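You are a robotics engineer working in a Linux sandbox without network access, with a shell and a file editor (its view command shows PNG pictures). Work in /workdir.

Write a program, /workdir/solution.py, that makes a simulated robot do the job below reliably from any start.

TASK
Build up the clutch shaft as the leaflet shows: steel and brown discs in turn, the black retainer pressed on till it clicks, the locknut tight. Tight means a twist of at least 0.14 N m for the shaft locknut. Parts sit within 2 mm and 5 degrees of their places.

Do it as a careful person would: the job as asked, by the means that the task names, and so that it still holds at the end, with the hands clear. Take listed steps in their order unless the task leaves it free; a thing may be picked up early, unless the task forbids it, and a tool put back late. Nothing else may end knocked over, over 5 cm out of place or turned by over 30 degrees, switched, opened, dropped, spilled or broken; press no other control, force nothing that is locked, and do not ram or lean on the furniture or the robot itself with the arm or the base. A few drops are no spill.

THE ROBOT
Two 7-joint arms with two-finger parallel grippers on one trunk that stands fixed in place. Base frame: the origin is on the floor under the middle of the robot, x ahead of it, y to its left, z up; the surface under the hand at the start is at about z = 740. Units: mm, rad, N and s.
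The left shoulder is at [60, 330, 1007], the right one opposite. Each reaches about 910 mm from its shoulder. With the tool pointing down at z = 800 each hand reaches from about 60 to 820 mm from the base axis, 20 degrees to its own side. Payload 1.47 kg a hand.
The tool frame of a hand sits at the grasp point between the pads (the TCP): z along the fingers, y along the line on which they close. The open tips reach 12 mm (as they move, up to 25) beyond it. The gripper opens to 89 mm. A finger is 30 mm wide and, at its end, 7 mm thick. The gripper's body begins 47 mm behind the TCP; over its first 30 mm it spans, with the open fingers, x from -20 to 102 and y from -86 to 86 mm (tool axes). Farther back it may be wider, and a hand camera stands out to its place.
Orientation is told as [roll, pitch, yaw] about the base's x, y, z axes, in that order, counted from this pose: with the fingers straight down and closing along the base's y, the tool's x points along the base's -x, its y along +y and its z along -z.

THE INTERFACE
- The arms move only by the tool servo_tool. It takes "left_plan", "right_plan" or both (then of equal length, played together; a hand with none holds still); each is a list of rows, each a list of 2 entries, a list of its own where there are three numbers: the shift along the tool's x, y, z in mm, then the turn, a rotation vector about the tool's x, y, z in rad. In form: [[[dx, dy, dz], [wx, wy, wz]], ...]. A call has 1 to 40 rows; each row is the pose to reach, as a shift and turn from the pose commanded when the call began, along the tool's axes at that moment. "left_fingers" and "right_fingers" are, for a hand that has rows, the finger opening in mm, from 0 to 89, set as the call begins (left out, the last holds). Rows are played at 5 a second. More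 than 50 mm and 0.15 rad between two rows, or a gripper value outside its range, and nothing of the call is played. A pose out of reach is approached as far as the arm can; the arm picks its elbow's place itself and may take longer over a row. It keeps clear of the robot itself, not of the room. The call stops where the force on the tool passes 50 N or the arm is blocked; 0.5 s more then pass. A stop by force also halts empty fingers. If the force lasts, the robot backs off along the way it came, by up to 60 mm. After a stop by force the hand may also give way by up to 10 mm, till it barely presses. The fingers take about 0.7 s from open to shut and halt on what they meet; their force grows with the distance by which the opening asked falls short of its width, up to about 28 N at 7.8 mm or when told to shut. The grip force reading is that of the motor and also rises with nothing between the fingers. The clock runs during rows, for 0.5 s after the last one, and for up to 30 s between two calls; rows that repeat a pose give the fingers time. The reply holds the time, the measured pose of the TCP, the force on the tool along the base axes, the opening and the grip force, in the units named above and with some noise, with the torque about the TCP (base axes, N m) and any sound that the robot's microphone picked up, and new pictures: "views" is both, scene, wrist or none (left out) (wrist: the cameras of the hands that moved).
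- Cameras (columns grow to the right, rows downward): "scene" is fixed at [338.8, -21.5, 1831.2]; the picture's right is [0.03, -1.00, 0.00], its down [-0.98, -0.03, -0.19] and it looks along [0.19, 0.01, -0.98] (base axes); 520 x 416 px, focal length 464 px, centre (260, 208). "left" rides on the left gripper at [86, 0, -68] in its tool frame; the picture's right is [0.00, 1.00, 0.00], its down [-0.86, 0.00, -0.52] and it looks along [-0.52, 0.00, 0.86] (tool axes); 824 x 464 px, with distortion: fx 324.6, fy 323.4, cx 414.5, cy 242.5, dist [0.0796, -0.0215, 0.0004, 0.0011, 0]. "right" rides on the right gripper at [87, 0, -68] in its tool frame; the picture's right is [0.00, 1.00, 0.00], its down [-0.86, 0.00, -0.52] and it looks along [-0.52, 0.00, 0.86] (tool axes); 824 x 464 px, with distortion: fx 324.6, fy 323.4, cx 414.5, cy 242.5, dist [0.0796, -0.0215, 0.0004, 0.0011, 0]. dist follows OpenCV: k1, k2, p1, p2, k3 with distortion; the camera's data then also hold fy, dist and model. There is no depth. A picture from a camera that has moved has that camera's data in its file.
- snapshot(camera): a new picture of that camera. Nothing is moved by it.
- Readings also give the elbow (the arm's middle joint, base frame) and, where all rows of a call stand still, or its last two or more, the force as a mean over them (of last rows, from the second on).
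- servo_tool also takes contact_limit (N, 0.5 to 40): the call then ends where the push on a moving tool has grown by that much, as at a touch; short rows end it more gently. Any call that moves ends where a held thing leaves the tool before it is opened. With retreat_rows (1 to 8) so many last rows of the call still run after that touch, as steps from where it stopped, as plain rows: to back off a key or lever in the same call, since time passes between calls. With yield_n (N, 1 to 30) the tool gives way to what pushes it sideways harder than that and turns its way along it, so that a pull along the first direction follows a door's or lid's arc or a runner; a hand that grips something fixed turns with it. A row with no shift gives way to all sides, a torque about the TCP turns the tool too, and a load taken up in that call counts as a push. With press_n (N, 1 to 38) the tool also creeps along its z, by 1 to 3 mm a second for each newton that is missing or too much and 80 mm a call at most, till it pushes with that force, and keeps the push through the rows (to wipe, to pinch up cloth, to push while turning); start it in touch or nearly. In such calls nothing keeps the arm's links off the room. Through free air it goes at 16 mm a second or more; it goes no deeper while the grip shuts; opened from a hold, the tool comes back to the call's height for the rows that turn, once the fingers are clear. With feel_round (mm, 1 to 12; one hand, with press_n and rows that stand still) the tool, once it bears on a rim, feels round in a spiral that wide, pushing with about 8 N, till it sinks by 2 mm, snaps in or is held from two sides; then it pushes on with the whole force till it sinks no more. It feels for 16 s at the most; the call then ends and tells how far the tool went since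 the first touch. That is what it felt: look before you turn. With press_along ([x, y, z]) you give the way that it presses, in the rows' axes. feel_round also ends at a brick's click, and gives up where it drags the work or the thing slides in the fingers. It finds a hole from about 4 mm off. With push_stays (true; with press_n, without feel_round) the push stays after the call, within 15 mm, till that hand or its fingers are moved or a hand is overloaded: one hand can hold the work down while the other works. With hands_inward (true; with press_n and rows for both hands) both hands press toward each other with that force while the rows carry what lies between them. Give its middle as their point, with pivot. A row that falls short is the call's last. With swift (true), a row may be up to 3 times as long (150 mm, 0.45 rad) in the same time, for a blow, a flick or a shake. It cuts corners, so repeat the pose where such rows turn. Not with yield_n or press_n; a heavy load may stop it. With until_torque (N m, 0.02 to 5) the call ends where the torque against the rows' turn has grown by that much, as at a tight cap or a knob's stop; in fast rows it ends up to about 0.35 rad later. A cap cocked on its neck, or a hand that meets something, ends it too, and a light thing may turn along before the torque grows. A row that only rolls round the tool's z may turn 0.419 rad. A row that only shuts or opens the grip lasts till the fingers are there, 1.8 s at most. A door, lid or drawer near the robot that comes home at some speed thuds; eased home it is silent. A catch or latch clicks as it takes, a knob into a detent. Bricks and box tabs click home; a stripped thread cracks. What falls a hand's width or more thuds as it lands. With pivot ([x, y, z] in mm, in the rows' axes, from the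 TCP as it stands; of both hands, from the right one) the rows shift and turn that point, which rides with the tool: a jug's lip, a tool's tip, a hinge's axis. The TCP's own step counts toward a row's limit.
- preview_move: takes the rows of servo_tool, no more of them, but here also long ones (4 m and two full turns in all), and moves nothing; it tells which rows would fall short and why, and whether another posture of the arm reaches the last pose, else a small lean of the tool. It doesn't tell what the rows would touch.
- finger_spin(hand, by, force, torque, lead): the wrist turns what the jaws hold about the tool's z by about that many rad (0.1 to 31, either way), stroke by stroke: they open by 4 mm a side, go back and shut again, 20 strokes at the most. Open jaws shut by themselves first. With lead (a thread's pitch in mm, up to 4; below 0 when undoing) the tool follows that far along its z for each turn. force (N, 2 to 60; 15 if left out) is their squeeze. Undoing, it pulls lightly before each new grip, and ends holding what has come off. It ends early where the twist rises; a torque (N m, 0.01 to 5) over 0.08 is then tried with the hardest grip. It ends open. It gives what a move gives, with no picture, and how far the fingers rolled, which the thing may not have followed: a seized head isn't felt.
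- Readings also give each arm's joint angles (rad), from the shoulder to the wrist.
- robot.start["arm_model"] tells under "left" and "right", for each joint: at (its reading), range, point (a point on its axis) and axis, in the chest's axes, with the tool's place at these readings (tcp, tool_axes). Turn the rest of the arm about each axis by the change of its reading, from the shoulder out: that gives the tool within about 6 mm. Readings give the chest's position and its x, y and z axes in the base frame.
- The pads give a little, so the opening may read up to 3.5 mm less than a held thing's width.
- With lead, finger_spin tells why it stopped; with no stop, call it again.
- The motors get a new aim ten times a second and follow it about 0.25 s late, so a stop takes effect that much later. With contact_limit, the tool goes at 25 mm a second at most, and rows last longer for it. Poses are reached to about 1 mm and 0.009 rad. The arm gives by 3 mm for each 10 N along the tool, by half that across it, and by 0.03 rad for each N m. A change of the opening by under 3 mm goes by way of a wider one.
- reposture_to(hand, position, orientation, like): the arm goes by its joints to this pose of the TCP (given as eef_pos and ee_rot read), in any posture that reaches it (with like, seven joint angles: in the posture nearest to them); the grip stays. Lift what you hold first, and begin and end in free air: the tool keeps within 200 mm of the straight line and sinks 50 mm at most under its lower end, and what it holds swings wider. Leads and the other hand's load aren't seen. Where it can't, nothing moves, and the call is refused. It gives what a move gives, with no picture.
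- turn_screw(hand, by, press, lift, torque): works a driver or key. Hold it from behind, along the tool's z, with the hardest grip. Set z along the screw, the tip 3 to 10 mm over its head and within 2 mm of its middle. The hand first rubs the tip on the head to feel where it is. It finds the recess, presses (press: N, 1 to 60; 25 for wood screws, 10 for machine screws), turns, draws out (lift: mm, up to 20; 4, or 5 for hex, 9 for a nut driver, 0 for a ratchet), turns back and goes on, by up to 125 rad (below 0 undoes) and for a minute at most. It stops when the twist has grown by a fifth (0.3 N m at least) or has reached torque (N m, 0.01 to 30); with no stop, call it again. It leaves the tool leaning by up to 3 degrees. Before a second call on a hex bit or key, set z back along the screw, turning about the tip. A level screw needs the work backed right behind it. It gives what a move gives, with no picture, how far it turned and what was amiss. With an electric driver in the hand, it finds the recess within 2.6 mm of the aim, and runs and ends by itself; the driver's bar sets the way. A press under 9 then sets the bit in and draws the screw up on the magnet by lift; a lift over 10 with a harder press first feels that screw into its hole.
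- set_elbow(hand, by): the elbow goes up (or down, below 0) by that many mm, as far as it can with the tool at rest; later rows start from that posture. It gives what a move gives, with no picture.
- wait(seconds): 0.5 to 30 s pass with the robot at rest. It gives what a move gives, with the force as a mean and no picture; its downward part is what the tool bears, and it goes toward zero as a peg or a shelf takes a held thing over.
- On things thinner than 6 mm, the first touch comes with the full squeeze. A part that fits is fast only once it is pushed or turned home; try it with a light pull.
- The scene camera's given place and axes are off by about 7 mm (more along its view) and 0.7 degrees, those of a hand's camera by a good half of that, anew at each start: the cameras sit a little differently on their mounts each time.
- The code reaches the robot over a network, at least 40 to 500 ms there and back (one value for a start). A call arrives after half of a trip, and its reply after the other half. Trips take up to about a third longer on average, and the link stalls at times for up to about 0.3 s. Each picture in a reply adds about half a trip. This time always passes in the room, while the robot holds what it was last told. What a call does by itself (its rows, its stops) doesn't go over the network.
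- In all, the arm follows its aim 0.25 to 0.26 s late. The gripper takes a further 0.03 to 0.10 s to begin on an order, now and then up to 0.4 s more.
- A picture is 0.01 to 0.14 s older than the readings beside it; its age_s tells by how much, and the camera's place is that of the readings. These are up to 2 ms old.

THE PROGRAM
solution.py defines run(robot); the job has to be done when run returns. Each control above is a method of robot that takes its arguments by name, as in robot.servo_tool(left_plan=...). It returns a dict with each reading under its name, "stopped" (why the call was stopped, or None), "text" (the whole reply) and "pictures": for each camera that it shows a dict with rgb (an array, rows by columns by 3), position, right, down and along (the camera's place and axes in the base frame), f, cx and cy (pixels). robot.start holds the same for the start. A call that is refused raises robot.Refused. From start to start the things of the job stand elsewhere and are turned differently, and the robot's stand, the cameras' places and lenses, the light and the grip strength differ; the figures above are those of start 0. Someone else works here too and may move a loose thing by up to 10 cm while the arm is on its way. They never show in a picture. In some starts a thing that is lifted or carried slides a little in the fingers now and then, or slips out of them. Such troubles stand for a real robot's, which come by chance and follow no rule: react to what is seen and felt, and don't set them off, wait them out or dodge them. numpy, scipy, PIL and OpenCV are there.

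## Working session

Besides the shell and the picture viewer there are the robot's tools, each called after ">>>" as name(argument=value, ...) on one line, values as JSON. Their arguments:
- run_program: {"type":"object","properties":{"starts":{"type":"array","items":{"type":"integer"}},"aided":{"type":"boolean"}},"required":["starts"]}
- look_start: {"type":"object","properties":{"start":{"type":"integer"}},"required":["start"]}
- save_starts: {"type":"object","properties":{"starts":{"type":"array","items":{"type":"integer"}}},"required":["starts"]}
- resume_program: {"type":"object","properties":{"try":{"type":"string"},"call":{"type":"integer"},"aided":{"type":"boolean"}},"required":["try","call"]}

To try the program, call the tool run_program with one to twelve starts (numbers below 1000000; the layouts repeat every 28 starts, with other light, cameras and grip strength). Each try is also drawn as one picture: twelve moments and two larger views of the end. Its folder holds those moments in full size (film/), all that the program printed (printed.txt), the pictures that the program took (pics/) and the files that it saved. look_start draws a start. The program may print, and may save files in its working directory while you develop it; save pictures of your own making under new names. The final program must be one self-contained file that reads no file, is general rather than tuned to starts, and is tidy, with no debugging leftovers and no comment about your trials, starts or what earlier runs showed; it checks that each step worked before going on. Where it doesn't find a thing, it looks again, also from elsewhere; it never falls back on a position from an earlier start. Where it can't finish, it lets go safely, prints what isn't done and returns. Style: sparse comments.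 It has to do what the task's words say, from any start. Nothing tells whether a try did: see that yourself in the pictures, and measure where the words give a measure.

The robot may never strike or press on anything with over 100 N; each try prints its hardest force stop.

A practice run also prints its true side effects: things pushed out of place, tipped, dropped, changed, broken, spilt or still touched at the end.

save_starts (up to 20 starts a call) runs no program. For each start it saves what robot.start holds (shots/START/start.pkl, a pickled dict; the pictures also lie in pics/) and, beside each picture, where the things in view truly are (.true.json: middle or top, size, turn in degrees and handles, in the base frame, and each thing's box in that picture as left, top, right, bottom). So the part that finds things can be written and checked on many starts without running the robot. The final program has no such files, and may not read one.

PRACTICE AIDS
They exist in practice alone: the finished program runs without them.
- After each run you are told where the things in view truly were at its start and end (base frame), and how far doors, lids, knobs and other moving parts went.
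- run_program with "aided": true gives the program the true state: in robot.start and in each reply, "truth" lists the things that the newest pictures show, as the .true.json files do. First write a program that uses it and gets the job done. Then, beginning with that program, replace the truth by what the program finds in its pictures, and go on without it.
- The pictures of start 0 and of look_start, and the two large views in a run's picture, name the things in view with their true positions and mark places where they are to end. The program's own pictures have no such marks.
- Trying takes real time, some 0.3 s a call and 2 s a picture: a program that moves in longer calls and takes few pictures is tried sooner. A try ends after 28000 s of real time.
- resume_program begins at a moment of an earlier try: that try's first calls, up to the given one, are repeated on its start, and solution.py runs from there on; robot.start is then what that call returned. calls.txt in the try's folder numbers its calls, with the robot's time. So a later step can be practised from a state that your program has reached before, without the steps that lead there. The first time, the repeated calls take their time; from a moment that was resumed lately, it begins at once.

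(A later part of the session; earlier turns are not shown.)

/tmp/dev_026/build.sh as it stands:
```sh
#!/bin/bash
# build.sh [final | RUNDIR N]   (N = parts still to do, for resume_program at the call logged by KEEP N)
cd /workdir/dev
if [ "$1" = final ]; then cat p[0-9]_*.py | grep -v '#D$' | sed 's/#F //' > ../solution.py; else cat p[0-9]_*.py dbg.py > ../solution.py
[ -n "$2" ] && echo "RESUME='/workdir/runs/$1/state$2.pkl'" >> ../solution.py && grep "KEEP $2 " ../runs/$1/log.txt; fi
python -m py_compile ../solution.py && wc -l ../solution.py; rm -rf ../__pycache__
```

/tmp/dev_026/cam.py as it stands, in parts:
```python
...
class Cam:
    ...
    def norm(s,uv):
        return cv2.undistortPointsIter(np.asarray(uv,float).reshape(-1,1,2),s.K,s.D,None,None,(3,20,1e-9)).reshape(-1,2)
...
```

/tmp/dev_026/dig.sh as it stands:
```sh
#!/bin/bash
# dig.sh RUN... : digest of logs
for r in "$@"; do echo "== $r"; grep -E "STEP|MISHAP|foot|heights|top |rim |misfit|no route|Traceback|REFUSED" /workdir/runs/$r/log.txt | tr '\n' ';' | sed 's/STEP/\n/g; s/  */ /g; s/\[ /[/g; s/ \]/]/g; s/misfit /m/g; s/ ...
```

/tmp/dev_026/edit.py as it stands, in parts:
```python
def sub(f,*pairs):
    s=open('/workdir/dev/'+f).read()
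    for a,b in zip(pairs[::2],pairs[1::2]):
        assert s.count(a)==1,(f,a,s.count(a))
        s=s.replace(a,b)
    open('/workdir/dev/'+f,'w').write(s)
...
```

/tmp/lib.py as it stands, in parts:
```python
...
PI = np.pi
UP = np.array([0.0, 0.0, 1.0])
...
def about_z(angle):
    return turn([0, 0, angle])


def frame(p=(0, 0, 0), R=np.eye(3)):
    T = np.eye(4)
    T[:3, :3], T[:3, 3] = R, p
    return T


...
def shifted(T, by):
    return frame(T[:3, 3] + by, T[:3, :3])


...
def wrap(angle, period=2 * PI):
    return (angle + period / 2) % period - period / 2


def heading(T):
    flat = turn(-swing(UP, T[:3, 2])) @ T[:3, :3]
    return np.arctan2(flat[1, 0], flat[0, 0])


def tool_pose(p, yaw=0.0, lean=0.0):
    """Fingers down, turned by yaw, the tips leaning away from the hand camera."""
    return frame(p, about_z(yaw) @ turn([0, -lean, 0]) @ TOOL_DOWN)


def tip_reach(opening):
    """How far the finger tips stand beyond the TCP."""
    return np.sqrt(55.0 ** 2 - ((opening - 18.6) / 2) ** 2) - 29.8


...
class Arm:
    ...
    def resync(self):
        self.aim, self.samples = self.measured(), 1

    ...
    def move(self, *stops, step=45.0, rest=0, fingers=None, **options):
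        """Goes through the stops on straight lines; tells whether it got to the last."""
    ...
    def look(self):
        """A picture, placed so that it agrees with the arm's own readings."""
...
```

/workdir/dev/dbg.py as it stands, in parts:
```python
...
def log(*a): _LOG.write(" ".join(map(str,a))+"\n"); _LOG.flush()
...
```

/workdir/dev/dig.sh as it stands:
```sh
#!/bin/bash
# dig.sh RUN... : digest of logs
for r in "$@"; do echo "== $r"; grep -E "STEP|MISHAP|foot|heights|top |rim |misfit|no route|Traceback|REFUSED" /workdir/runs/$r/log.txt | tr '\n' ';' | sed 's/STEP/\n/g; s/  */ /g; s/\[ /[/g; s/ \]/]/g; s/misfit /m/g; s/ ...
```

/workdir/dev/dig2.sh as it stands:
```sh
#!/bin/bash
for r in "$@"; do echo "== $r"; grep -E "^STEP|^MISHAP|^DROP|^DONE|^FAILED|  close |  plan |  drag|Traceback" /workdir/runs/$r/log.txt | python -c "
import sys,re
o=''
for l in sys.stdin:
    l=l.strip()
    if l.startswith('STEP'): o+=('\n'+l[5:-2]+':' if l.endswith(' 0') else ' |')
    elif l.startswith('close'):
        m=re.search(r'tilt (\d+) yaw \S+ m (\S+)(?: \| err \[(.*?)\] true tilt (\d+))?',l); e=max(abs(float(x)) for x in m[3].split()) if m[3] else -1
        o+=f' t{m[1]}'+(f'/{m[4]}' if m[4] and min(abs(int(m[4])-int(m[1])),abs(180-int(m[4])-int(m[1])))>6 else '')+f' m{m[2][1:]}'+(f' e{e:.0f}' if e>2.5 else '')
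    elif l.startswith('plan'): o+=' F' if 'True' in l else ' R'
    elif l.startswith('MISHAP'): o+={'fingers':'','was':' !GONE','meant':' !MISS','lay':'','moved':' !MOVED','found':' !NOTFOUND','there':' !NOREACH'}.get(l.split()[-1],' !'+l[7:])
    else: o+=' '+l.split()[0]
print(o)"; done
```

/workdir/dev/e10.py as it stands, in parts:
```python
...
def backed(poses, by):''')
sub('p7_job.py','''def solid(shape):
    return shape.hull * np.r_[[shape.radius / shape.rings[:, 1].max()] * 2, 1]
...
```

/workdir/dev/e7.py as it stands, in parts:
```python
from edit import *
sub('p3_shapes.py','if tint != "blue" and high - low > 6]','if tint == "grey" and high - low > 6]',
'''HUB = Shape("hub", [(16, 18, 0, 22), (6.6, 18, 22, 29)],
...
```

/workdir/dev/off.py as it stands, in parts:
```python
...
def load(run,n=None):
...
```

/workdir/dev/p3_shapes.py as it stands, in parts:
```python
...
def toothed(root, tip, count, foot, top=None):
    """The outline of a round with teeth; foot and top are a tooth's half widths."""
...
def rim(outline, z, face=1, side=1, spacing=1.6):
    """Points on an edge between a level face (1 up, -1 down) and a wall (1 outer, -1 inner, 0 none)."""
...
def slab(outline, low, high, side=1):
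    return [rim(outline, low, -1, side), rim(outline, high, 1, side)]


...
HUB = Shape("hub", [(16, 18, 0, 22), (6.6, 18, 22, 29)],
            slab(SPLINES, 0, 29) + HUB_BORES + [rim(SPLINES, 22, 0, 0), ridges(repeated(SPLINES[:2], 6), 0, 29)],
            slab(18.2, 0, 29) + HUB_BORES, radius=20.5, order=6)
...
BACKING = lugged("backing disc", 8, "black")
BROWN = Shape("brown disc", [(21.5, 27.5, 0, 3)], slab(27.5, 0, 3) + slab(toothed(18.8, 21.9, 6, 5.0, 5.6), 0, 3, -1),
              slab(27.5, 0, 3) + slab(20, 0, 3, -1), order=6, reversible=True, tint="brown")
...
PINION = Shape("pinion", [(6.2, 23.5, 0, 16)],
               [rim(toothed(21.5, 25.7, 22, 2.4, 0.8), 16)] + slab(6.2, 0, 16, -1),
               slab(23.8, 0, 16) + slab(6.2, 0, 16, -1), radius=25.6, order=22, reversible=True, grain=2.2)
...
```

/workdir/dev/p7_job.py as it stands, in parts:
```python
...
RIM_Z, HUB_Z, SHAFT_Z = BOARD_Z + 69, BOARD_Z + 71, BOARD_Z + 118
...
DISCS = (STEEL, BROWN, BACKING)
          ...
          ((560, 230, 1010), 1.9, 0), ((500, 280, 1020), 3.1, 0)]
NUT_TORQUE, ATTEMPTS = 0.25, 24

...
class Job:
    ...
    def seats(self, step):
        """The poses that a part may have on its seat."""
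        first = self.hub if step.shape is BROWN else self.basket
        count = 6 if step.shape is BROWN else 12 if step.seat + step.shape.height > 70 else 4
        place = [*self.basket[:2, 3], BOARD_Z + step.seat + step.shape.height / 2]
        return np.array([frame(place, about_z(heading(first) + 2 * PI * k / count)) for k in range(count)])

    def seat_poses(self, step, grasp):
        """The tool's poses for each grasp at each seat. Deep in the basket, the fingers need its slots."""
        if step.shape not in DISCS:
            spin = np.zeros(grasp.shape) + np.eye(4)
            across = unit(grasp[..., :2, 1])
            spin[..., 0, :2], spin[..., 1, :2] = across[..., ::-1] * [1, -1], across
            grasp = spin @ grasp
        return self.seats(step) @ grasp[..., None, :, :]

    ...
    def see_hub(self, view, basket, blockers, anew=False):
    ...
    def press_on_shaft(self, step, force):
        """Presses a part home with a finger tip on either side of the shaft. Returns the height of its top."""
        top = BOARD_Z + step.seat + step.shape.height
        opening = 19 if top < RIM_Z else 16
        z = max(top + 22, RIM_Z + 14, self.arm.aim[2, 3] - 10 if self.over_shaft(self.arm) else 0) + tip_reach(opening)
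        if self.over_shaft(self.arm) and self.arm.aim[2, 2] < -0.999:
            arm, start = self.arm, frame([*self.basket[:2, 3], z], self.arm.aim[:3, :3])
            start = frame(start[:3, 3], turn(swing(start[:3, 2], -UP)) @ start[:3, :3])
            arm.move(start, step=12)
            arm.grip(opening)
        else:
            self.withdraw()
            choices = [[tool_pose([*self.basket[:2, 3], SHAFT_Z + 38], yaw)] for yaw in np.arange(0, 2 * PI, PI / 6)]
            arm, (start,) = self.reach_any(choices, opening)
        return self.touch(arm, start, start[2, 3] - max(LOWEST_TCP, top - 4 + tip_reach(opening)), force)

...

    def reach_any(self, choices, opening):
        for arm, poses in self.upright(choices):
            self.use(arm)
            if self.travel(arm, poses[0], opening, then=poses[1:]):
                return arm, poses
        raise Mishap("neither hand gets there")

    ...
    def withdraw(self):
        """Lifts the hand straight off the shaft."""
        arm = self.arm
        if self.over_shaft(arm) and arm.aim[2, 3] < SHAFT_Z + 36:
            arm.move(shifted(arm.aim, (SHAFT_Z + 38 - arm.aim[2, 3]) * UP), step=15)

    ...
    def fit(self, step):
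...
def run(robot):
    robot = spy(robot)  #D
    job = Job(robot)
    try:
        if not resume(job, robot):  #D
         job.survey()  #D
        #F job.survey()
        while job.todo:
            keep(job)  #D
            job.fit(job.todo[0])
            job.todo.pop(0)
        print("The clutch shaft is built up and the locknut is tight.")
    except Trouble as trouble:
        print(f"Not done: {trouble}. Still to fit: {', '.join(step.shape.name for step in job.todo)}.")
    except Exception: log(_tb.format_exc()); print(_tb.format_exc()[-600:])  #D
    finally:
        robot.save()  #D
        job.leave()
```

```bash
cd /workdir/dev; ./dig.sh 029_start71 029_start57 029_start61 029_start68; ./dig2.sh 029_start71 029_start57 029_start61 029_start68
```

```text
== 029_start71

 piston 0; foot 787.3; top -0.1 ;
 spring 0; foot 799.3; top -0.3 ;
 retainer 0;
 retainer 1; foot 808.0; top 0.2 snap;
 hub 0;
 hub 1; foot 803.6; top 0.4 ;
 steel 0; m[0.36 0.37] 0.5; m[-0.17 -0.07] -0.2; foot 821.5 w 68.2 tips 819.5; h [4.68 3.28]; h [3.58 4.28];
 brown 0; m[-0.42 0.01] 0.2; m[-0.55 -0.07] -0.7; m[0.32 -0.79] 0.9; m[-0.51 0.22] -1.0; foot 822.5 w 53.1 tips 821.2; h [1.41 1.3]; h [1.6 1.1];
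 steel 0; m[0.5 -0.43] 0.4; m[-0.33 0.81] -0.3; m[-0.26 -0.6] 0.0; m[-0.36 0.86] -0.0; foot 822.9 w 67.9 tips 820.8; h [-0.43 -0.13];
 brown 0; m[-0.31 -0.18] -0.7; m[0.07 0.06] -0.5; foot 823.0 w 53.3 tips 821.0; h [-0.09 -0.29];
 steel 0; m[0.23 0.62] -0.1; m[0.26 0.91] 0.0; m[0.19 -0.26] 0.5; foot 820.7 w 67.8 tips 818.3; h [-0.11 -0.24];
 brown 0; m[-0.12 -0.18] 1.1; foot 824.6 w 51.4 tips 821.0; h [0.05 0.16];
 backing 0; m[0.29 0.23] -0.0; m[0.47 0.63] -0.0; m[0.46 0.64] 0.0; m[-0.01 0.55] -0.1; foot 815.5 w 67.9 tips 817.7; h [0.18 0.08];
 washer 0; foot 824.8; top 0.4 ;
 pinion 0; foot 826.3; top 0.5 snap;
 bearing 0; foot 842.3; top 0.2 snap;
 locknut 0; foot 867.8; foot 861.8; top 0.2 snap;

The clutch shaft is built up and the locknut is tight.
== 029_start57

 piston 0;MISHAP the piston was not gripped as meant;
 piston 1;MISHAP the piston is not where it was;
 piston 2; foot 818.4; foot 786.2; top 2.2 ; top 9.6 ; top -0.2 ;
 spring 0; foot 799.3; top -0.2 ;
 retainer 0; foot 814.7; foot 807.1; top 0.3 snap;
 hub 0; foot 828.2; foot 798.7; top 0.4 snap;
 steel 0; m[-0.19 0.31] -0.2; m[0.1 -0.77] -0.2; m[0.15 1.17] -0.1; m[-0.29 -0.23] 0.3; foot 822.3 w 68.1 tips 819.8; h [3.3 3.49]; h [3.69 3.9];
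 brown 0; m[-0.64 -0.87] -0.4; m[0.19 1.23] -0.2; m[-0.61 -0.83] -0.4; m[-0.86 -0.54] -0.2; foot 823.4 w 55.4 tips 821.1; h [0.71 1.21]; h [1.51 1.81];
 steel 0; m[-1.4 -0.65] -0.4; m[-0.29 -0.11] 0.0; foot 822.8 w 68.2 tips 820.7; h [-0.18 -0.28];
 brown 0; m[-0.75 -0.01] 2.4; m[-0.22 0.03] 2.3; foot 823.2 w 53.2 tips 821.2; h [-0.18 -0.08];
 steel 0; m[0.73 -0.25] 0.1; m[0.3 -0.5] 0.1; m[-1.85 -0.33] -0.2; m[0.04 0.05] 0.4; foot 822.4 w 67.8 tips 819.5; h [0.1 -0.];
 brown 0; m[0.98 0.18] -2.7; m[-0.27 -0.76] -1.0; m[0.69 -0.33] -0.3; m[-0.12 0.78] 0.4; foot 823.0 w 53.5 tips 821.0; h [0.02 0.12];
 backing 0; m[0.88 -1.71] 0.1; m[-0.25 -0.07] -0.2; foot 817.8 w 68.0 tips 819.5; h [-0.1 -0.2];
 washer 0; foot 825.3; top 0.6 ;
 pinion 0;
 pinion 1; foot 826.4; top 0.4 snap;
 bearing 0; foot 850.8; foot 842.7; top 0.4 snap;
 locknut 0; foot 869.4; foot 862.0; top 0.2 ;

Trying again: the piston is not where it was.
The clutch shaft is built up and the locknut is tight.
== 029_start61

 piston 0; foot 817.2; foot 785.7; top 0.0 ;
 spring 0; foot 798.5; top -0.1 ;
 retainer 0; foot 813.7; foot 806.8; top 0.1 snap;
 hub 0;
 hub 1; foot 802.8; top 0.5 snap;
 steel 0;MISHAP the steel slipped from the fingers;
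 steel 1; m[0.04 -0.77] 0.4; m[-0.45 -0.03] -0.1; m[-0.33 0.] -0.1; foot 821.3 w 67.8 tips 819.3; h [4.22 3.32]; h [3.42 4.32];
 brown 0; m[-0.75 -0.37] -1.0; m[-0. -0.15] 0.3; foot 822.8 w 51.1 tips 821.0; h [0.79 1.09]; h [1.49 0.89];
 steel 0; m[0.26 -0.73] -0.4; m[0.03 0.3] 0.0; foot 821.0 w 67.9 tips 819.3; h [-0.32 -0.09];
 brown 0; m[-0.39 -0.59] -1.3; m[0.17 0.6] -2.5; m[-0.5 0.5] 0.3; m[-0.56 0.57] -0.2; foot 823.5 w 51.0 tips 820.9; h [-0.01 -0.11];
 steel 0;MISHAP the steel slipped from the fingers;
 steel 1; m[0.1 -0.76] -0.6; m[-0.44 0.29] -0.1; m[-0.14 0.23] 0.5; foot 818.8 w 68.3 tips 818.5; h [-0.1 -0.1];
 brown 0; m[-0.89 0.19] 0.4; m[-0.04 0.83] 0.2; m[0.03 -0.84] -0.8; m[0.55 -0.23] 0.2; foot 823.9 w 51.1 tips 821.0; h [0.12 0.02];
 backing 0; m[-0.13 0.34] -0.2; m[-0.56 -0.69] 0.5; m[0.07 0.01] -0.7; m[0.17 -0.37] 0.0; foot 817.8 w 68.1 tips 820.1; h [0.3 0.];
 washer 0; foot 825.6; top 0.6 snap;
 pinion 0; foot 826.0; top 0.4 snap;
 bearing 0; foot 842.9; top 0.2 snap;
 locknut 0; foot 861.8; top -0.2 snap;

Trying again: the steel disc slipped from the fingers.
The clutch shaft is built up and the locknut is tight.
== 029_start68

 piston 0; foot 786.0; top -0.2 ;
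 spring 0;
 spring 1; foot 800.0; top -0.2 ;
 retainer 0; foot 807.6; top 0.2 snap;
 hub 0; foot 841.8; foot 796.9; top 0.3 snap;
 steel 0; m[0.48 -0.1] -0.1; m[0.34 0.5] 0.0; m[-0.09 -0.15] -0.1; foot 821.8 w 67.9 tips 819.6; h [4.43 5.33]; h [3.73 10.83]; h [4.83 3.53]; h [3.83 3.73];
 brown 0; m[0.69 -0.86] 1.3; m[0.46 0.27] -0.9; m[-0.58 0.65] 0.7; m[0.36 -0.23] 0.7; foot 822.7 w 53.1 tips 821.1; h [1.21 1.11]; h [-0.09 1.01];
 steel 0; m[0.75 -0.02] -0.2; m[-0.56 -0.78] -0.3; m[-0.35 -0.15] 0.2; foot 821.7 w 68.2 tips 819.6; h [-0.38 -0.38];
 brown 0; m[-0.78 -0.33] -0.4; m[-0.85 -0.65] 1.0; m[0.33 0.14] -0.4; foot 822.5 w 55.3 tips 820.9; h [-0.18 -0.18];
 steel 0; m[0.6 -0.54] 0.4; m[0.06 -0.29] -0.1; foot 821.7 w 67.9 tips 818.7; h [0.08 -0.23];
 brown 0; m[0.46 -0.11] 0.1; m[0.1 -1.01] 1.3; m[-0.55 0.41] 0.2; m[0.38 -0.04] 0.9; foot 823.5 w 53.1 tips 821.2; h [-0. 0.17];
 backing 0; m[-0.38 1.07] 0.3; m[-0.22 -0.8] -0.6; m[0.59 -0.49] 0.6; m[-0.23 -0.07] 0.0; foot 818.9 w 68.1 tips 818.6; h [0.21 0.11];
 washer 0; foot 850.7; foot 823.4; top 0.4 ;
 pinion 0; foot 868.2; foot 825.9; top 0.4 ;
 bearing 0;
 bearing 1; foot 842.8; top 0.4 ;
 locknut 0; foot 862.2; top -0.1 ;

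The clutch shaft is built up and the locknut is tight.
== 029_start71

piston: t0 m.76 F
spring: t1 m.73 F
retainer: t1 m.73 R | t2 m.79 F
hub: t26 m.53 R | t2 m.63 F
steel disc: t0 m.75 F
brown disc: t0 m.66 F
steel disc: t1 m.73 F
brown disc: t1 m.65 F
steel disc: t1 m.76 F
brown disc: t1 m.62 F
backing disc: t0 m.76 F
washer: t3 m.73 F
pinion: t1 m.50 F
bearing: t2 m.70 F
locknut: t6 m.57 F
== 029_start57

piston: t0 m.76 F !MISS | t104/0 m.03 e88 !GONE | t0 m.74 F
spring: t1 m.76 F
retainer: t1 m.79 F F
hub: t21 m.58 F
steel disc: t0 m.75 F
brown disc: t0 m.68 F
steel disc: t1 m.80 F
brown disc: t0 m.69 F
steel disc: t1 m.78 F
brown disc: t0 m.67 F
backing disc: t0 m.79 F
washer: t2 m.72 F
pinion: t16 m.52 R | t0 m.56 F
bearing: t0 m.74 F
locknut: t4 m.62 F
== 029_start61

piston: t0 m.76 F
spring: t1 m.74 F
retainer: t4 m.77 F
hub: t1 m.57 R | t1 m.55 F
steel disc: t0 m.78 F | t0 m.80 F
brown disc: t0 m.69 F
steel disc: t1 m.72 F
brown disc: t0 m.69 F
steel disc: t1 m.77 F | t0 m.78 F
brown disc: t3 m.62 F
backing disc: t0 m.80 F
washer: t2 m.75 F
pinion: t19 m.61 F
bearing: t2 m.72 F
locknut: t3 m.66 F
== 029_start68

piston: t1 m.74 F
spring: t1 m.68 R | t1 m.76 F
retainer: t2 m.79 F
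hub: t2 m.64 F
steel disc: t0 m.73 F
brown disc: t2 m.67 F
steel disc: t1 m.76 F
brown disc: t3 m.63 F
steel disc: t3 m.75 F
brown disc: t0 m.65 F
backing disc: t0 m.75 F
washer: t3 m.73 F
pinion: t19 m.47 F
bearing: t4 m.69 R | t3 m.68 e3 F
locknut: t4 m.61 F
```

View /workdir/runs/029_start71/film.png

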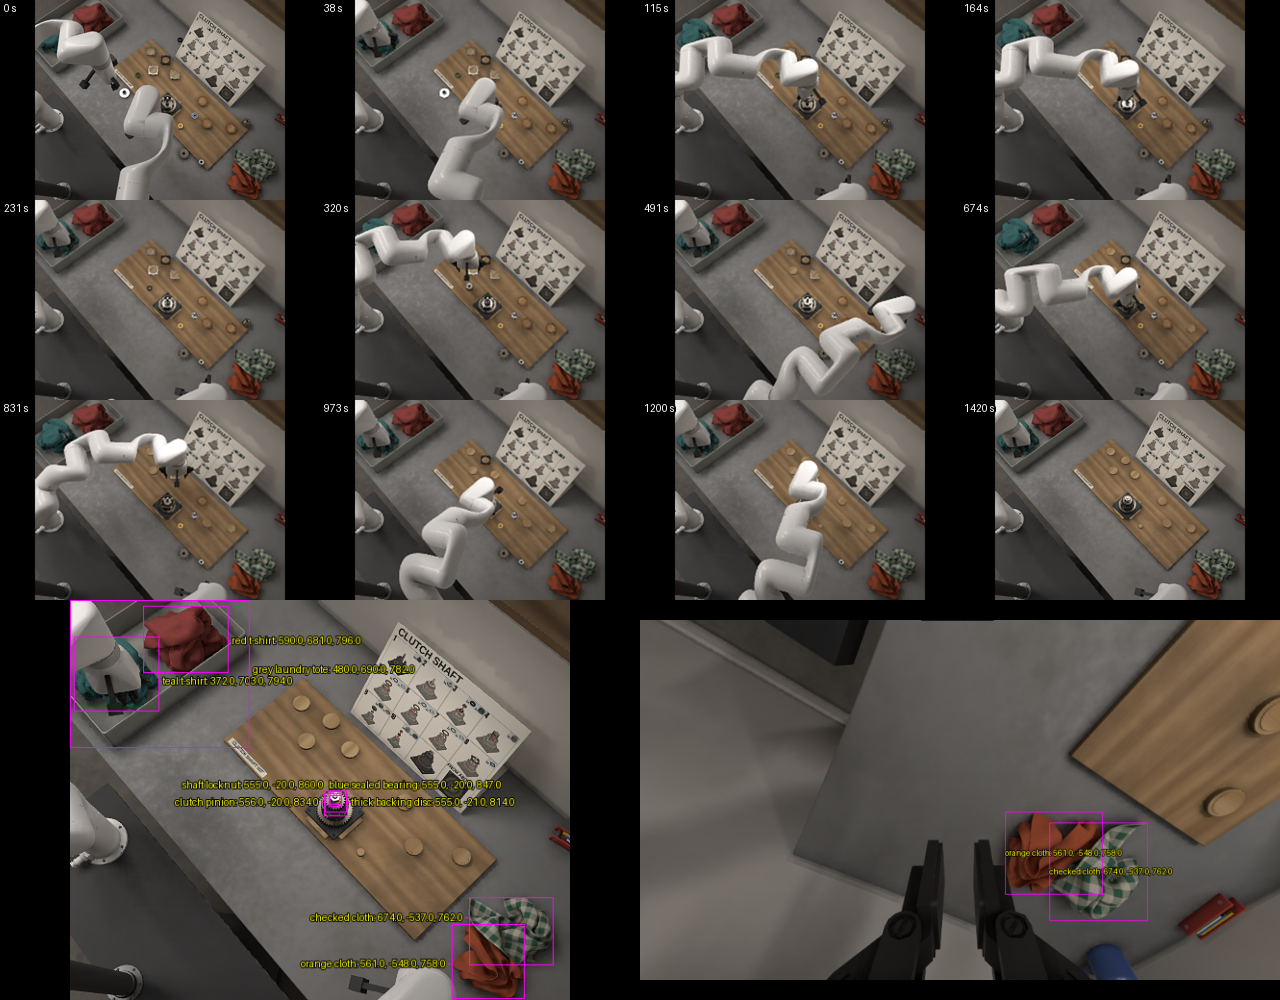

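```bash
cd /workdir/dev; cat > t_yaw.py <<'E'
import sys,pickle,numpy as np
for r in sys.argv[1:]:
    S=pickle.load(open(f'/workdir/runs/{r}/shots.pkl','rb')); print('==',r); last=None
    for i,s in enumerate(S):
        T=s['truth'] or []
        b=[t for t in T if 'basket' in t['name']]
        if not b: continue
        c=np.array(b[0]['centre'])
        on=[t for t in T if 'size' in t and np.linalg.norm((np.array(t['centre'])-c)[:2])<3 and t['centre'][2]<816 and ('hub' in t['name'] or 'brown' in t['name'])]
        o=' '.join(f"{'H' if 'hub' in t['name'] else 'b%d'%t['centre'][2]}:{(t['yaw']+15)%60-15:.0f}/{t.get('tilt')}" for t in sorted(on,key=lambda t:('hub' not in t['name'],t['centre'][2])))
        if o!=last and on: print(i,o,end=' | '); last=o
    print()
E
python t_yaw.py 029_start71 029_start57 029_start61 029_start68 024_start26 026_start48; python - <<'E'
import pickle
S=pickle.load(open('/workdir/runs/029_start71/shots.pkl','rb'))
for t in S[-1]['truth'][:4]: print(t)
E
```

```text
== 029_start71
40 H:-1/0 | 57 H:-1/0 b797:-7/0 | 71 H:-1/0 b797:-7/0 b803:-3/0 | 83 H:-1/0 b797:-7/0 b803:-2/0 b809:-6/0 | 103 H:-1/0 b797:-7/0 b803:-2/0 b809:-5/0 | 
== 029_start57
45 H:29/0 | 61 H:30/0 b797:30/0 | 73 H:30/0 b797:30/0 b803:35/0 | 89 H:31/0 b797:30/0 b803:35/0 b809:31/0 | 
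== 029_start61
36 H:0/0 | 60 H:0/0 b797:-5/0 | 71 H:0/0 b797:-5/0 b803:-1/0 | 97 H:0/0 b797:-5/0 b803:-1/0 b809:-1/0 | 
== 029_start68
39 H:0/0 | 52 H:0/0 b797:-5/0 | 64 H:-1/0 b797:-5/0 | 65 H:0/0 b797:-5/0 b803:-3/0 | 79 H:0/0 b797:-5/0 b803:-2/0 b809:-1/0 | 
== 024_start26
43 H:29/0 | 47 H:30/0 | 57 H:30/0 b797:24/0 | 71 H:30/0 b797:24/0 b803:30/0 | 75 H:29/0 b797:24/0 b803:30/0 | 79 H:30/0 b797:24/0 b803:30/0 | 87 H:30/0 b797:24/0 b803:30/0 b809:29/0 | 91 H:30/0 b797:24/0 b803:31/0 b809:28/0 | 99 H:30/0 b797:24/0 b803:31/0 b809:29/0 | 
== 026_start48
83 H:0/0 | 130 H:0/0 b797:3/0 | 144 H:0/0 b797:3/0 b803:0/0 | 166 H:0/0 b797:3/0 b803:1/0 | 167 H:0/1 b797:3/0 b803:0/0 | 171 H:1/0 b797:3/0 b803:0/0 | 187 H:1/3 b797:3/0 b803:1/0 | 189 H:2/0 b797:4/0 b803:1/0 b809:2/0 | 204 H:2/0 b797:3/0 b803:1/0 b809:2/0 | 
{'name': 'clutch piston', 'centre': [555.0, -20.0, 793.0], 'size': [56.0, 56.0, 22.0], 'yaw': 140.0, 'tilt': 0, 'foot_top_z': [782.0, 803.0]}
{'name': 'green return spring', 'centre': [555.0, -20.0, 800.0], 'size': [30.0, 29.0, 14.0], 'yaw': -115.0, 'tilt': 0, 'foot_top_z': [793.0, 807.0]}
{'name': 'splined hub', 'centre': [555.0, -20.0, 809.0], 'size': [41.0, 38.0, 29.0], 'yaw': -61.0, 'tilt': 0, 'foot_top_z': [794.0, 823.0]}
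{'name': 'lugged steel disc', 'centre': [556.0, -21.0, 806.0], 'size': [68.0, 68.0, 3.0], 'yaw': -90.0, 'tilt': 0, 'foot_top_z': [804.0, 807.0]}
```

```bash
cd /workdir; ls start0/pics shots/0 shots/0/pics runs/029_start71 | head -60; ls pics | head
```

```text
runs/029_start71:
calls.txt
dump.pkl
film
film.png
log.txt
pics
printed.txt
shots.pkl
solution.py
state1.pkl
state10.pkl
state11.pkl
state12.pkl
state13.pkl
state14.pkl
state15.pkl
state2.pkl
state3.pkl
state4.pkl
state5.pkl
state6.pkl
state7.pkl
state8.pkl
state9.pkl

shots/0:
pics
start.pkl

shots/0/pics:
000_left.json
000_left.png
000_left.true.json
000_right.json
000_right.png
000_right.true.json
000_scene.json
000_scene.png
000_scene.true.json

start0/pics:
000_left.json
000_left.png
000_right.json
000_right.png
000_scene.json
000_scene.png
```

```bash
cd /workdir/runs; for r in 029_start71 029_start57 029_start61 029_start68 024_start26 026_start48; do echo == $r; grep -E "in hand.*(pinion|locknut|hub )" $r/log.txt | sed 's/moved.*\] \(pinion\|locknut\|hub\)/\1/' | cut -c1-200; done | sed 's/  */ /g'
```

```text
== 029_start71
 in hand 0 [0.53 0.48 0.43 0.28] hub [ 782.49 -358.59 809.95] tilt 25 yaw 120 m 0.53 | err [-1.51 -0.59 -1.05] true tilt 26 dyaw -2.7
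 in hand 0 [0.58 0.57 0.46 0.56] hub [554.97 -19.73 896.08] tilt 1 yaw -180 m 0.58 | err [-0.03 0.27 0.08] true tilt 1 dyaw 0.3
 in hand 0 [0.52 0.53 0.53 0.53] pinion [556.01 -20.27 889.96] tilt 1 yaw 120 m 0.52 | err [ 0.01 -0.27 -0.04] true tilt 0 dyaw 5.7
 in hand 0 [0.42 0.38 0.38 0.35] locknut [556.65 -20. 889.13] tilt 1 yaw 30 m 0.42 | err [-0.35 -1. 0.13] true tilt 0 dyaw 0.2
== 029_start57
 in hand 0 [0.5 0.44 0.51 0.39] hub [ 555.84 -119.52 895.44] tilt 1 yaw -90 m 0.50 | err [ 0.84 0.48 -0.56] true tilt 2 dyaw -0.3
 in hand 0 [0.59 0.61 0.61 0.01] pinion [ 788.53 -459.79 802.99] tilt 17 yaw 11 m 0.59 | err [-0.47 -0.79 -0.01] true tilt 16 dyaw 7.2
 in hand 0 [0.57 0.57 0.55 0.07] pinion [ 554.48 -120.8 889.93] tilt 1 yaw 29 m 0.57 | err [ 0.48 0.2 -0.07] true tilt 0 dyaw 5.1
 in hand 0 [0.42 0.35 0.35 0.32] locknut [ 556.13 -120.81 888.64] tilt 1 yaw 60 m 0.42 | err [-0.87 -0.81 -0.36] true tilt 1 dyaw -0.3
== 029_start61
 in hand 0 [0.52 0.53 0.58 0.54] hub [792.41 347.65 796.85] tilt 2 yaw 55 m 0.52 | err [-1.59 0.65 -1.15] true tilt 0 dyaw 0.1
 in hand 0 [0.42 0.38 0.28 0.42] hub [554.18 78.54 896.1 ] tilt 1 yaw 60 m 0.42 | err [ 0.18 -0.46 0.1 ] true tilt 0 dyaw -0.3
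 in hand 0 [0.59 0.62 0.63 0.61] pinion [551.99 81.13 888.13] tilt 0 yaw -15 m 0.59 | err [-0.01 0.13 -0.87] true tilt 0 dyaw 5.6
 in hand 0 [0.58 0.53 0.58 0.53] locknut [553.75 81.34 888.12] tilt 2 yaw 30 m 0.58 | err [0.75 0.34 0.12] true tilt 0 dyaw 0.2
== 029_start68
 in hand 0 [0.61 0.44 0.6 0.45] hub [ 555.18 -118.75 896.28] tilt 1 yaw -0 m 0.61 | err [0.18 0.25 0.28] true tilt 1 dyaw -0.3
 in hand 0 [0.55 0.57 0.51 0.41] pinion [ 552.79 -121.86 890.92] tilt 1 yaw 46 m 0.55 | err [ 0.79 -0.86 -1.08] true tilt 1 dyaw 6.0
 in hand 0 [0.44 0.39 0.29 0.4 ] locknut [ 559.03 -119.7 887.91] tilt 0 yaw 31 m 0.44 | err [ 1.03 0.3 -0.09] true tilt 1 dyaw -0.5
== 024_start26
 in hand 0 [0.58 0.54 0.54 0.52] hub [554.17 30.06 896.6 ] tilt 1 yaw 29 m 0.58 | err [ 0.17 0.06 -0.4 ] true tilt 0 dyaw -1.7
 in hand 0 [0.59 0.18 0.24 0.2 ] pinion [ 782.51 -283.97 804.55] tilt 21 yaw 110 m 0.59 | err [ 0.51 -0.97 0.55] true tilt 20 dyaw 4.6
 in hand 0 [0.59 0.6 0.59 0.59] pinion [554.06 31.44 889.41] tilt 0 yaw 15 m 0.59 | err [ 0.06 -0.56 0.41] true tilt 0 dyaw 5.8
 in hand 0 [0.38 0.34 0.23 0.11] locknut [ 530.24 -365.51 794.96] tilt 180 yaw 133 m 0.38 | err [ 0.24 0.49 -0.04] true tilt 180 dyaw -14.2
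 in hand 0 [0.46 0.32 0.32 0.32] locknut [390.52 45.65 798.67] tilt 97 yaw -151 m 0.46 | err [ 0.52 1.65 -0.33] true tilt 101 dyaw -23.3
 in hand 0 [0.6 0.51 0.5 0.49] locknut [554.16 30.07 888.91] tilt 4 yaw -1 m 0.60 | err [ 0.16 0.07 -0.09] true tilt 0 dyaw -0.7
== 026_start48
 in hand 0 [0.47 0.46 0.32 0.37] hub [ 553.89 -120.03 897.54] tilt 1 yaw 60 m 0.47 | err [-0.11 -0.03 -0.46] true tilt 0 dyaw -0.4
 in hand 0 [0.48 0.49 0.53 0.16] pinion [ 553.64 -119.77 889.31] tilt 0 yaw -15 m 0.48 | err [-0.36 -0.77 -0.69] true tilt 1 dyaw 5.7
 in hand 0 [0.38 0.33 0.33 0.29] locknut [ 555.58 -119.6 888.22] tilt 2 yaw 89 m 0.38 | err [-0.42 -0.6 0.22] true tilt 0 dyaw 12.4
```

```bash
cd /workdir/runs; grep -n -A42 "STEP brown disc 0" 029_start71/log.txt | sed -n 1,4p | cut -c1-150; awk '/STEP brown disc 0/{c++} c==1' 029_start71/log.txt | sed -n '/misfit/,/STEP/p' | cut -c1-210 | head -50
```

```text
311:STEP brown disc 0
312-      #267 487s l servo [329.8, 450.3, 1018.0] [0.0, 0.0, 0.997] F [0.4, -0.7, 0.0] w 29.7 0.1 q [ 0.43 -0.82 -0.61 -0.44 -2.11] 
313-      #269 491s r servo [727.5, -368.2, 876.1] [0.002, -0.004, -1.184] F [0.1, -0.5, -0.1] w 89.1 0.0 q [ 0.26  0.86 -0.55  0.42 -2.21] 
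314-      #270 pic 46 right
   misfit [-0.42  0.01] 0.2
      #288 520s r servo [555.3, -20.1, 844.5] [0.003, 0.004, -2.358] F [0.3, -0.3, 0.3] w 53.1 28.1 q [ 1.18  0.65 -0.76  0.52 -0.55] 
      #289 521s r servo [554.6, -19.1, 844.4] [0.003, 0.004, -2.358] F [0.1, -0.8, 0.5] w 53.1 28.6 q [ 1.18  0.65 -0.76  0.51 -0.54] 
      #290 522s r servo [554.6, -20.8, 844.3] [0.003, 0.004, -2.358] F [0.9, 0.3, 0.2] w 53.1 27.8 q [ 1.18  0.65 -0.76  0.51 -0.55] 
      #291 523s r servo [555.2, -20.1, 844.0] [0.003, 0.002, -2.358] F [0.0, 0.6, 0.4] w 53.1 28.2 q [ 1.18  0.65 -0.76  0.51 -0.55] 
      #292 524s r servo [554.4, -19.2, 844.2] [0.003, 0.004, -2.358] F [0.1, -0.9, -0.3] w 53.1 27.9 q [ 1.18  0.65 -0.76  0.51 -0.54] 
      #293 526s r servo [555.1, -19.9, 844.1] [0.003, 0.004, -2.358] F [-0.2, -0.3, -0.8] w 53.1 28.0 q [ 1.18  0.65 -0.76  0.51 -0.55] 
      #294 pic 51 right
  hover hub [554.63 -20.27 808.5 ] tilt 0 yaw 179 m 0.37 | err [-0.37 -0.27 -0.5 ] true tilt 0 dyaw 0.1
   basket [-0.25  0.12] hub [-0.84 -0.26] was [-0.32 -0.01]
   misfit [-0.55 -0.07] -0.7
      #295 527s r servo [554.8, -20.9, 844.1] [0.003, 0.004, -2.367] F [-0.6, 1.0, -0.6] w 53.1 27.9 q [ 1.18  0.65 -0.76  0.52 -0.54] 
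      #296 528s r servo [554.8, -20.9, 843.9] [0.003, 0.004, -2.367] F [-0.3, 0.7, -0.4] w 53.1 27.7 q [ 1.18  0.65 -0.76  0.52 -0.54] 
      #297 530s r servo [554.4, -19.4, 843.8] [0.003, 0.004, -2.367] F [0.6, 0.0, -0.7] w 53.1 28.4 q [ 1.18  0.65 -0.76  0.52 -0.53] 
      #298 531s r servo [554.5, -19.2, 845.0] [0.003, 0.004, -2.375] F [0.0, 0.0, -0.2] w 53.1 27.9 q [ 1.18  0.65 -0.76  0.52 -0.53] 
      #299 532s r servo [554.4, -20.8, 843.8] [0.003, 0.004, -2.375] F [0.3, 0.3, -0.1] w 53.1 28.1 q [ 1.18  0.65 -0.76  0.52 -0.53] 
      #300 533s r servo [554.4, -19.2, 844.1] [0.003, 0.002, -2.375] F [0.0, 0.2, -0.3] w 53.1 28.5 q [ 1.18  0.65 -0.76  0.51 -0.53] 
      #301 pic 52 right
  hover hub [554.85 -20.22 808.5 ] tilt 0 yaw 180 m 0.35 | err [-0.15 -0.22 -0.5 ] true tilt 0 dyaw 0.5
   basket [ 0.53 -0.58] hub [ 0.12 -1.  ] was [ 0.44 -0.77]
   misfit [ 0.32 -0.79] 0.9
      #302 534s r servo [554.8, -19.5, 844.8] [0.003, 0.009, -2.353] F [-0.5, 0.1, -0.4] w 53.1 28.1 q [ 1.18  0.64 -0.75  0.51 -0.55] 
      #303 536s r servo [554.8, -21.2, 844.5] [0.003, 0.007, -2.353] F [-0.4, 0.1, -0.5] w 53.1 27.9 q [ 1.18  0.64 -0.75  0.51 -0.55] 
      #304 537s r servo [554.6, -19.6, 843.6] [0.002, 0.009, -2.353] F [0.7, 0.1, -0.2] w 53.1 27.9 q [ 1.18  0.65 -0.75  0.51 -0.55] 
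      #305 538s r servo [554.5, -19.6, 843.6] [0.002, 0.007, -2.353] F [0.1, 0.5, -0.1] w 53.1 27.8 q [ 1.18  0.65 -0.75  0.51 -0.55] 
      #306 539s r servo [555.1, -20.3, 844.3] [0.003, 0.009, -2.353] F [-0.4, 0.6, 0.0] w 53.1 28.1 q [ 1.18  0.64 -0.75  0.51 -0.55] 
      #307 540s r servo [555.1, -20.3, 844.3] [0.003, 0.007, -2.353] F [-0.3, -0.3, -1.0] w 53.1 27.4 q [ 1.18  0.64 -0.75  0.51 -0.55] 
      #308 pic 53 right
  hover hub [554.77 -20.3  808.5 ] tilt 0 yaw 179 m 0.35 | err [-0.23 -0.3  -0.5 ] true tilt 0 dyaw -0.0
   basket [-0.23  0.45] hub [-0.79 -0.01] was [-0.37  0.24]
   misfit [-0.51  0.22] -1.0
      #309 542s r servo [555.2, -20.2, 843.8] [0.002, 0.007, -2.353] F [0.3, -0.1, 0.3] w 53.1 27.9 q [ 1.17  0.65 -0.75  0.51 -0.55] stopped in row 2 (right hand): touch
   foot 822.5 w 53.1 tips 821.2
      #310 544s r servo [555.2, -20.2, 843.8] [0.002, 0.007, -2.361] F [-0.1, -0.1, 0.0] w 61.7 0.1 q [ 1.17  0.65 -0.75  0.51 -0.54] 
      #311 545s r servo [555.2, -20.2, 843.8] [0.002, 0.007, -2.361] F [0.3, -0.9, -0.3] w 61.7 0.0 q [ 1.17  0.65 -0.75  0.51 -0.54] 
      #312 547s r servo [554.3, -19.7, 907.4] [0.002, 0.009, -2.361] F [0.0, 0.9, -0.6] w 61.7 0.1 q [ 1.19  0.56 -0.79  0.43 -0.49] 
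      #314 549s r servo [517.0, -38.8, 909.0] [-0.002, -0.001, 3.14] F [1.3, 0.7, -0.2] w 30.1 0.0 q [ 1.42  0.48 -0.99  0.46  0.26] 
      #315 551s r servo [517.2, -39.5, 860.1] [0.0, -0.004, -3.141] F [0.2, -0.3, -0.5] w 30.1 0.1 q [ 1.38  0.56 -0.94  0.54  0.2 ] 
      #316 553s r servo [516.4, -39.7, 838.8] [0.0, -0.002, -3.141] F [-0.8, 0.0, 0.5] w 30.1 0.1 q [ 1.36  0.59 -0.91  0.57  0.19] 
      #317 556s r servo [516.6, -43.3, 839.1] [-0.002, -0.002, -3.141] F [0.7, 0.7, 0.7] w 30.3 0.2 q [ 1.36  0.58 -0.91  0.57  0.18] stopped in row 8 (right hand): touch
      #318 557s r servo [516.6, -43.3, 839.1] [-0.002, -0.002, -3.141] F [-0.1, 0.1, -0.5] w 30.3 0.1 q [ 1.36  0.58 -0.91  0.57  0.18] 
      #319 558s r servo [516.8, -41.3, 839.1] [0.0, -0.002, -3.141] F [0.3, 0.2, 0.4] w 30.2 0.1 q [ 1.36  0.58 -0.91  0.57  0.18] 
      #320 559s r servo [516.1, -42.4, 839.1] [0.0, -0.002, -3.141] F [0.0, 0.1, 0.3] w 30.2 0.0 q [ 1.36  0.58 -0.91  0.56  0.18] 
      #321 560s r servo [517.0, -42.9, 839.0] [0.0, -0.002, -3.141] F [1.3, 0.4, -0.3] w 30.2 0.1 q [ 1.36  0.58 -0.91  0.57  0.18] 
      #322 562s r servo [515.9, -42.4, 839.0] [0.0, -0.002, -3.141] F [0.0, 0.2, 0.0] w 30.2 0.0 q [ 1.36  0.58 -0.91  0.56  0.18] 
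      #323 563s r servo [517.6, -42.0, 839.4] [0.0, -0.002, -3.141] F [-0.2, -0.8, 0.0] w 30.2 0.0 q [ 1.36  0.58 -0.91  0.57  0.18] 
      #324 565s r servo [517.3, -41.8, 825.1] [0.0, -0.002, -3.141] F [-0.3, 0.4, 0.4] w 30.2 0.1 q [ 1.34  0.61 -0.88  0.59  0.17] 
      #325 567s r servo [516.8, -42.6, 909.3] [-0.002, 0.0, -3.142] F [0.1, -0.1, -0.6] w 30.2 0.2 q [ 1.42  0.48 -1.    0.45  0.25] 
      #326 569s r servo [593.9, -38.9, 859.7] [0.0, -0.002, -3.142] F [0.2, -0.5, -0.4] w 30.2 0.1 q [ 1.13  0.76 -0.85  0.61  0.14] 
      #327 571s r servo [593.5, -39.7, 838.5] [0.0, -0.002, -3.142] F [0.0, -0.2, 0.1] w 30.2 0.0 q [ 1.12  0.78 -0.83  0.63  0.13] 
```

```bash
cd /workdir/dev; cat edit.py; cat x_one.py; cat > e11.py <<'E'
from edit import *
sub('p3_shapes.py', "[rim(toothed(21.5, 25.7, 22, 2.4, 0.8), 16)] + slab(6.2, 0, 16, -1),",
    "[rim(toothed(21.5, 25.7, 22, 2.4, 0.8) @ about_z(-0.1)[:2, :2], 16)] + slab(6.2, 0, 16, -1),")
sub('p7_job.py',
'''        first = self.hub if step.shape is BROWN else self.basket
        count = 6 if step.shape is BROWN else 12 if step.seat + step.shape.height > 70 else 4
        place = [*self.basket[:2, 3], BOARD_Z + step.seat + step.shape.height / 2]
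        return np.array([frame(place, about_z(heading(first) + 2 * PI * k / count)) for k in range(count)])
''',
'''        first = heading(self.hub) if step.shape is BROWN else heading(self.basket) - PI / 2
        count = step.shape.order or (12 if step.seat + step.shape.height > 70 else 4)
        place = [*self.basket[:2, 3], BOARD_Z + step.seat + step.shape.height / 2]
        return np.array([frame(place, about_z(first + 2 * PI * k / count)) for k in range(count)])
''',
'''        if step.shape not in DISCS:
            spin =''', '''        if not step.shape.order:
            spin =''',
'''            self.withdraw()
            choices = [[tool_pose([*self.basket[:2, 3], SHAFT_Z + 38], yaw)] for yaw in np.arange(0, 2 * PI, PI / 6)]
            arm, (start,) = self.reach_any(choices, opening)
''', '''            arm, start = self.stand_over_shaft(opening)
''',
'''        self.withdraw()
        arm, (start,) = self.reach_any([[tool_pose([*self.basket[:2, 3], SHAFT_Z + 38], yaw + flip)] for flip in (0, PI)], 32)
''', '''        arm, start = self.stand_over_shaft(32, (yaw, yaw + PI))
''',
'''    def reach_any(self, choices, opening):
''', '''    def centre_splines(self):
        """The brown discs have play on the hub. Rocking the hub under the finger tips leaves them in the middle of it."""
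        rocked = False
        for _ in range(4):
            with suppress(Mishap):
                arm, start = self.stand_over_shaft(19)
                self.see_hub(arm.look(), self.basket, [], anew=True)
                askew = wrap(heading(self.basket) - PI / 2 - heading(self.hub), 2 * PI / HUB.order)
                log("   askew", np.degrees(askew))  #D
                if rocked and abs(askew) < 0.035:
                    return
                arm.move(shifted(start, (HUB_Z + 10 + tip_reach(19) - start[2, 3]) * UP), step=20)
                arm.move(shifted(arm.aim, -13 * UP), step=2, contact_limit=5)
                rolls = np.repeat(askew + np.array([SPLINE_PLAY, -SPLINE_PLAY, 0]), 4)
                rocked = arm.move(*(arm.aim @ frame(R=about_z(-roll)) for roll in rolls), press_n=8)
                arm.resync()
                self.hub = self.hub @ frame(R=about_z(askew))

    def stand_over_shaft(self, opening, yaws=np.arange(0, 2 * PI, PI / 6)):
        self.withdraw()
        arm, (start,) = self.reach_any([[tool_pose([*self.basket[:2, 3], SHAFT_Z + 38], yaw)] for yaw in yaws], opening)
        return arm, start

    def reach_any(self, choices, opening):
''',
'NUT_TORQUE, ATTEMPTS = 0.25, 24', 'NUT_TORQUE, SPLINE_PLAY, ATTEMPTS = 0.25, 0.1, 24',
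'''            job.fit(job.todo[0])
''', '''            if job.todo[0].shape is BACKING:
                job.centre_splines()
            job.fit(job.todo[0])
''')
E
python e11.py && ./build.sh 029_start71 5
```

```text
def sub(f,*pairs):
    s=open('/workdir/dev/'+f).read()
    for a,b in zip(pairs[::2],pairs[1::2]):
        assert s.count(a)==1,(f,a,s.count(a))
        s=s.replace(a,b)
    open('/workdir/dev/'+f,'w').write(s)
def between(f,a,b,new):
    s=open('/workdir/dev/'+f).read()
    assert s.count(a)==1,(f,a,s.count(a))
    i=s.index(a); j=s.index(b,i+len(a)) if b else len(s)
    open('/workdir/dev/'+f,'w').write(s[:i]+new+s[j:])

def run(robot):
    robot=spy(robot); job=Job(robot); resume(job,robot)
    try:
        for _ in range(COUNT):
            keep(job); job.fit(job.todo[0]); job.todo.pop(0)
    except Exception: log(_tb.format_exc()); print(_tb.format_exc()[-600:])
    robot.save()
KEEP 5 call 600
2064 ../solution.py
```

>>> resume_program(try="029_start71", call=600, aided=true)

```text
start 71: the program ran to its end; ended at 1507 s after 214 calls; force stops 0; side effects: none; picture: runs/030_start71/film.png
truly, at the start (base frame, mm): clutch piston middle [439.0, 192.0, 751.0], turned 108.0 degrees; green return spring middle [558.0, 220.0, 759.0], turned -143.0 degrees; splined hub middle [789.0, -358.0, 762.0], turned -116.0 degrees; lugged steel disc middle [710.0, 85.0, 762.0], turned -90.0 degrees; brown sintered disc middle [710.0, -125.0, 762.0], turned -90.0 degrees; lugged steel disc middle [640.0, 185.0, 762.0], turned -90.0 degrees; brown sintered disc middle [640.0, -225.0, 762.0], turned -90.0 degrees; lugged steel disc middle [710.0, 285.0, 762.0], turned -90.0 degrees; brown sintered disc middle [710.0, -325.0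, 762.0], turned -90.0 degrees; thick backing disc middle [733.0, 185.0, 765.0], turned -90.0 degrees; brass thrust washer middle [530.0, -145.0, 762.0], turned -90.0 degrees; clutch pinion middle [447.0, -256.0, 748.0], turned -113.0 degrees; blue sealed bearing middle [623.0, -155.0, 757.0], turned 132.0 degrees; black spring retainer middle [894.0, 235.0, 744.0], turned -75.0 degrees; shaft locknut middle [479.0, -344.0, 759.0], turned -180.0 degrees; clutch basket middle [555.0, -20.0, 811.0], turned -90.0 degrees
truly, at the end (base frame, mm): splined hub middle [556.0, -20.0, 809.0], turned -85.0 degrees; lugged steel disc middle [555.0, -20.0, 806.0], turned -92.0 degrees; lugged steel disc middle [555.0, -20.0, 794.0], turned -90.0 degrees; lugged steel disc middle [555.0, -20.0, 800.0], turned -92.0 degrees; thick backing disc middle [555.0, -19.0, 814.0], turned -90.0 degrees; clutch pinion middle [555.0, -20.0, 834.0], turned -107.0 degrees; blue sealed bearing middle [556.0, -20.0, 847.0], turned 162.0 degrees; shaft locknut middle [555.0, -20.0, 860.0], turned -150.0 degrees; teal t-shirt middle [372.0, 703.0, 794.0], its own corners (two of the hem, then the upper outer ends) [[432.0, 709.0, 746.0], [421.0, 735.0, 745.0], [453.0, 703.0, 758.0], [411.0, 798.0, 783.0]], the middle of its top edge [353.0, 752.0, 848.0], 10% lying open; orange cloth middle [561.0, -548.0, 758.0], its own corners [[546.0, -565.0, 741.0], [500.0, -489.0, 741.0], [581.0, -458.0, 741.0], [600.0, -623.0, 741.0]], 26% lying open; grey laundry tote middle [480.0, 690.0, 782.0], turned -180.0 degrees; red t-shirt middle [590.0, 681.0, 796.0], its own corners (two of the hem, then the upper outer ends) [[650.0, 618.0, 745.0], [644.0, 666.0, 746.0], [593.0, 800.0, 745.0], [685.0, 681.0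, 745.0]], the middle of its top edge [584.0, 749.0, 817.0], 12% lying open; checked cloth middle [674.0, -537.0, 762.0], its own corners [[727.0, -575.0, 742.0], [708.0, -467.0, 748.0], [653.0, -410.0, 755.0], [653.0, -618.0, 741.0]], 29% lying open
Not done: the locknut does not come tight. Still to fit: locknut.
```

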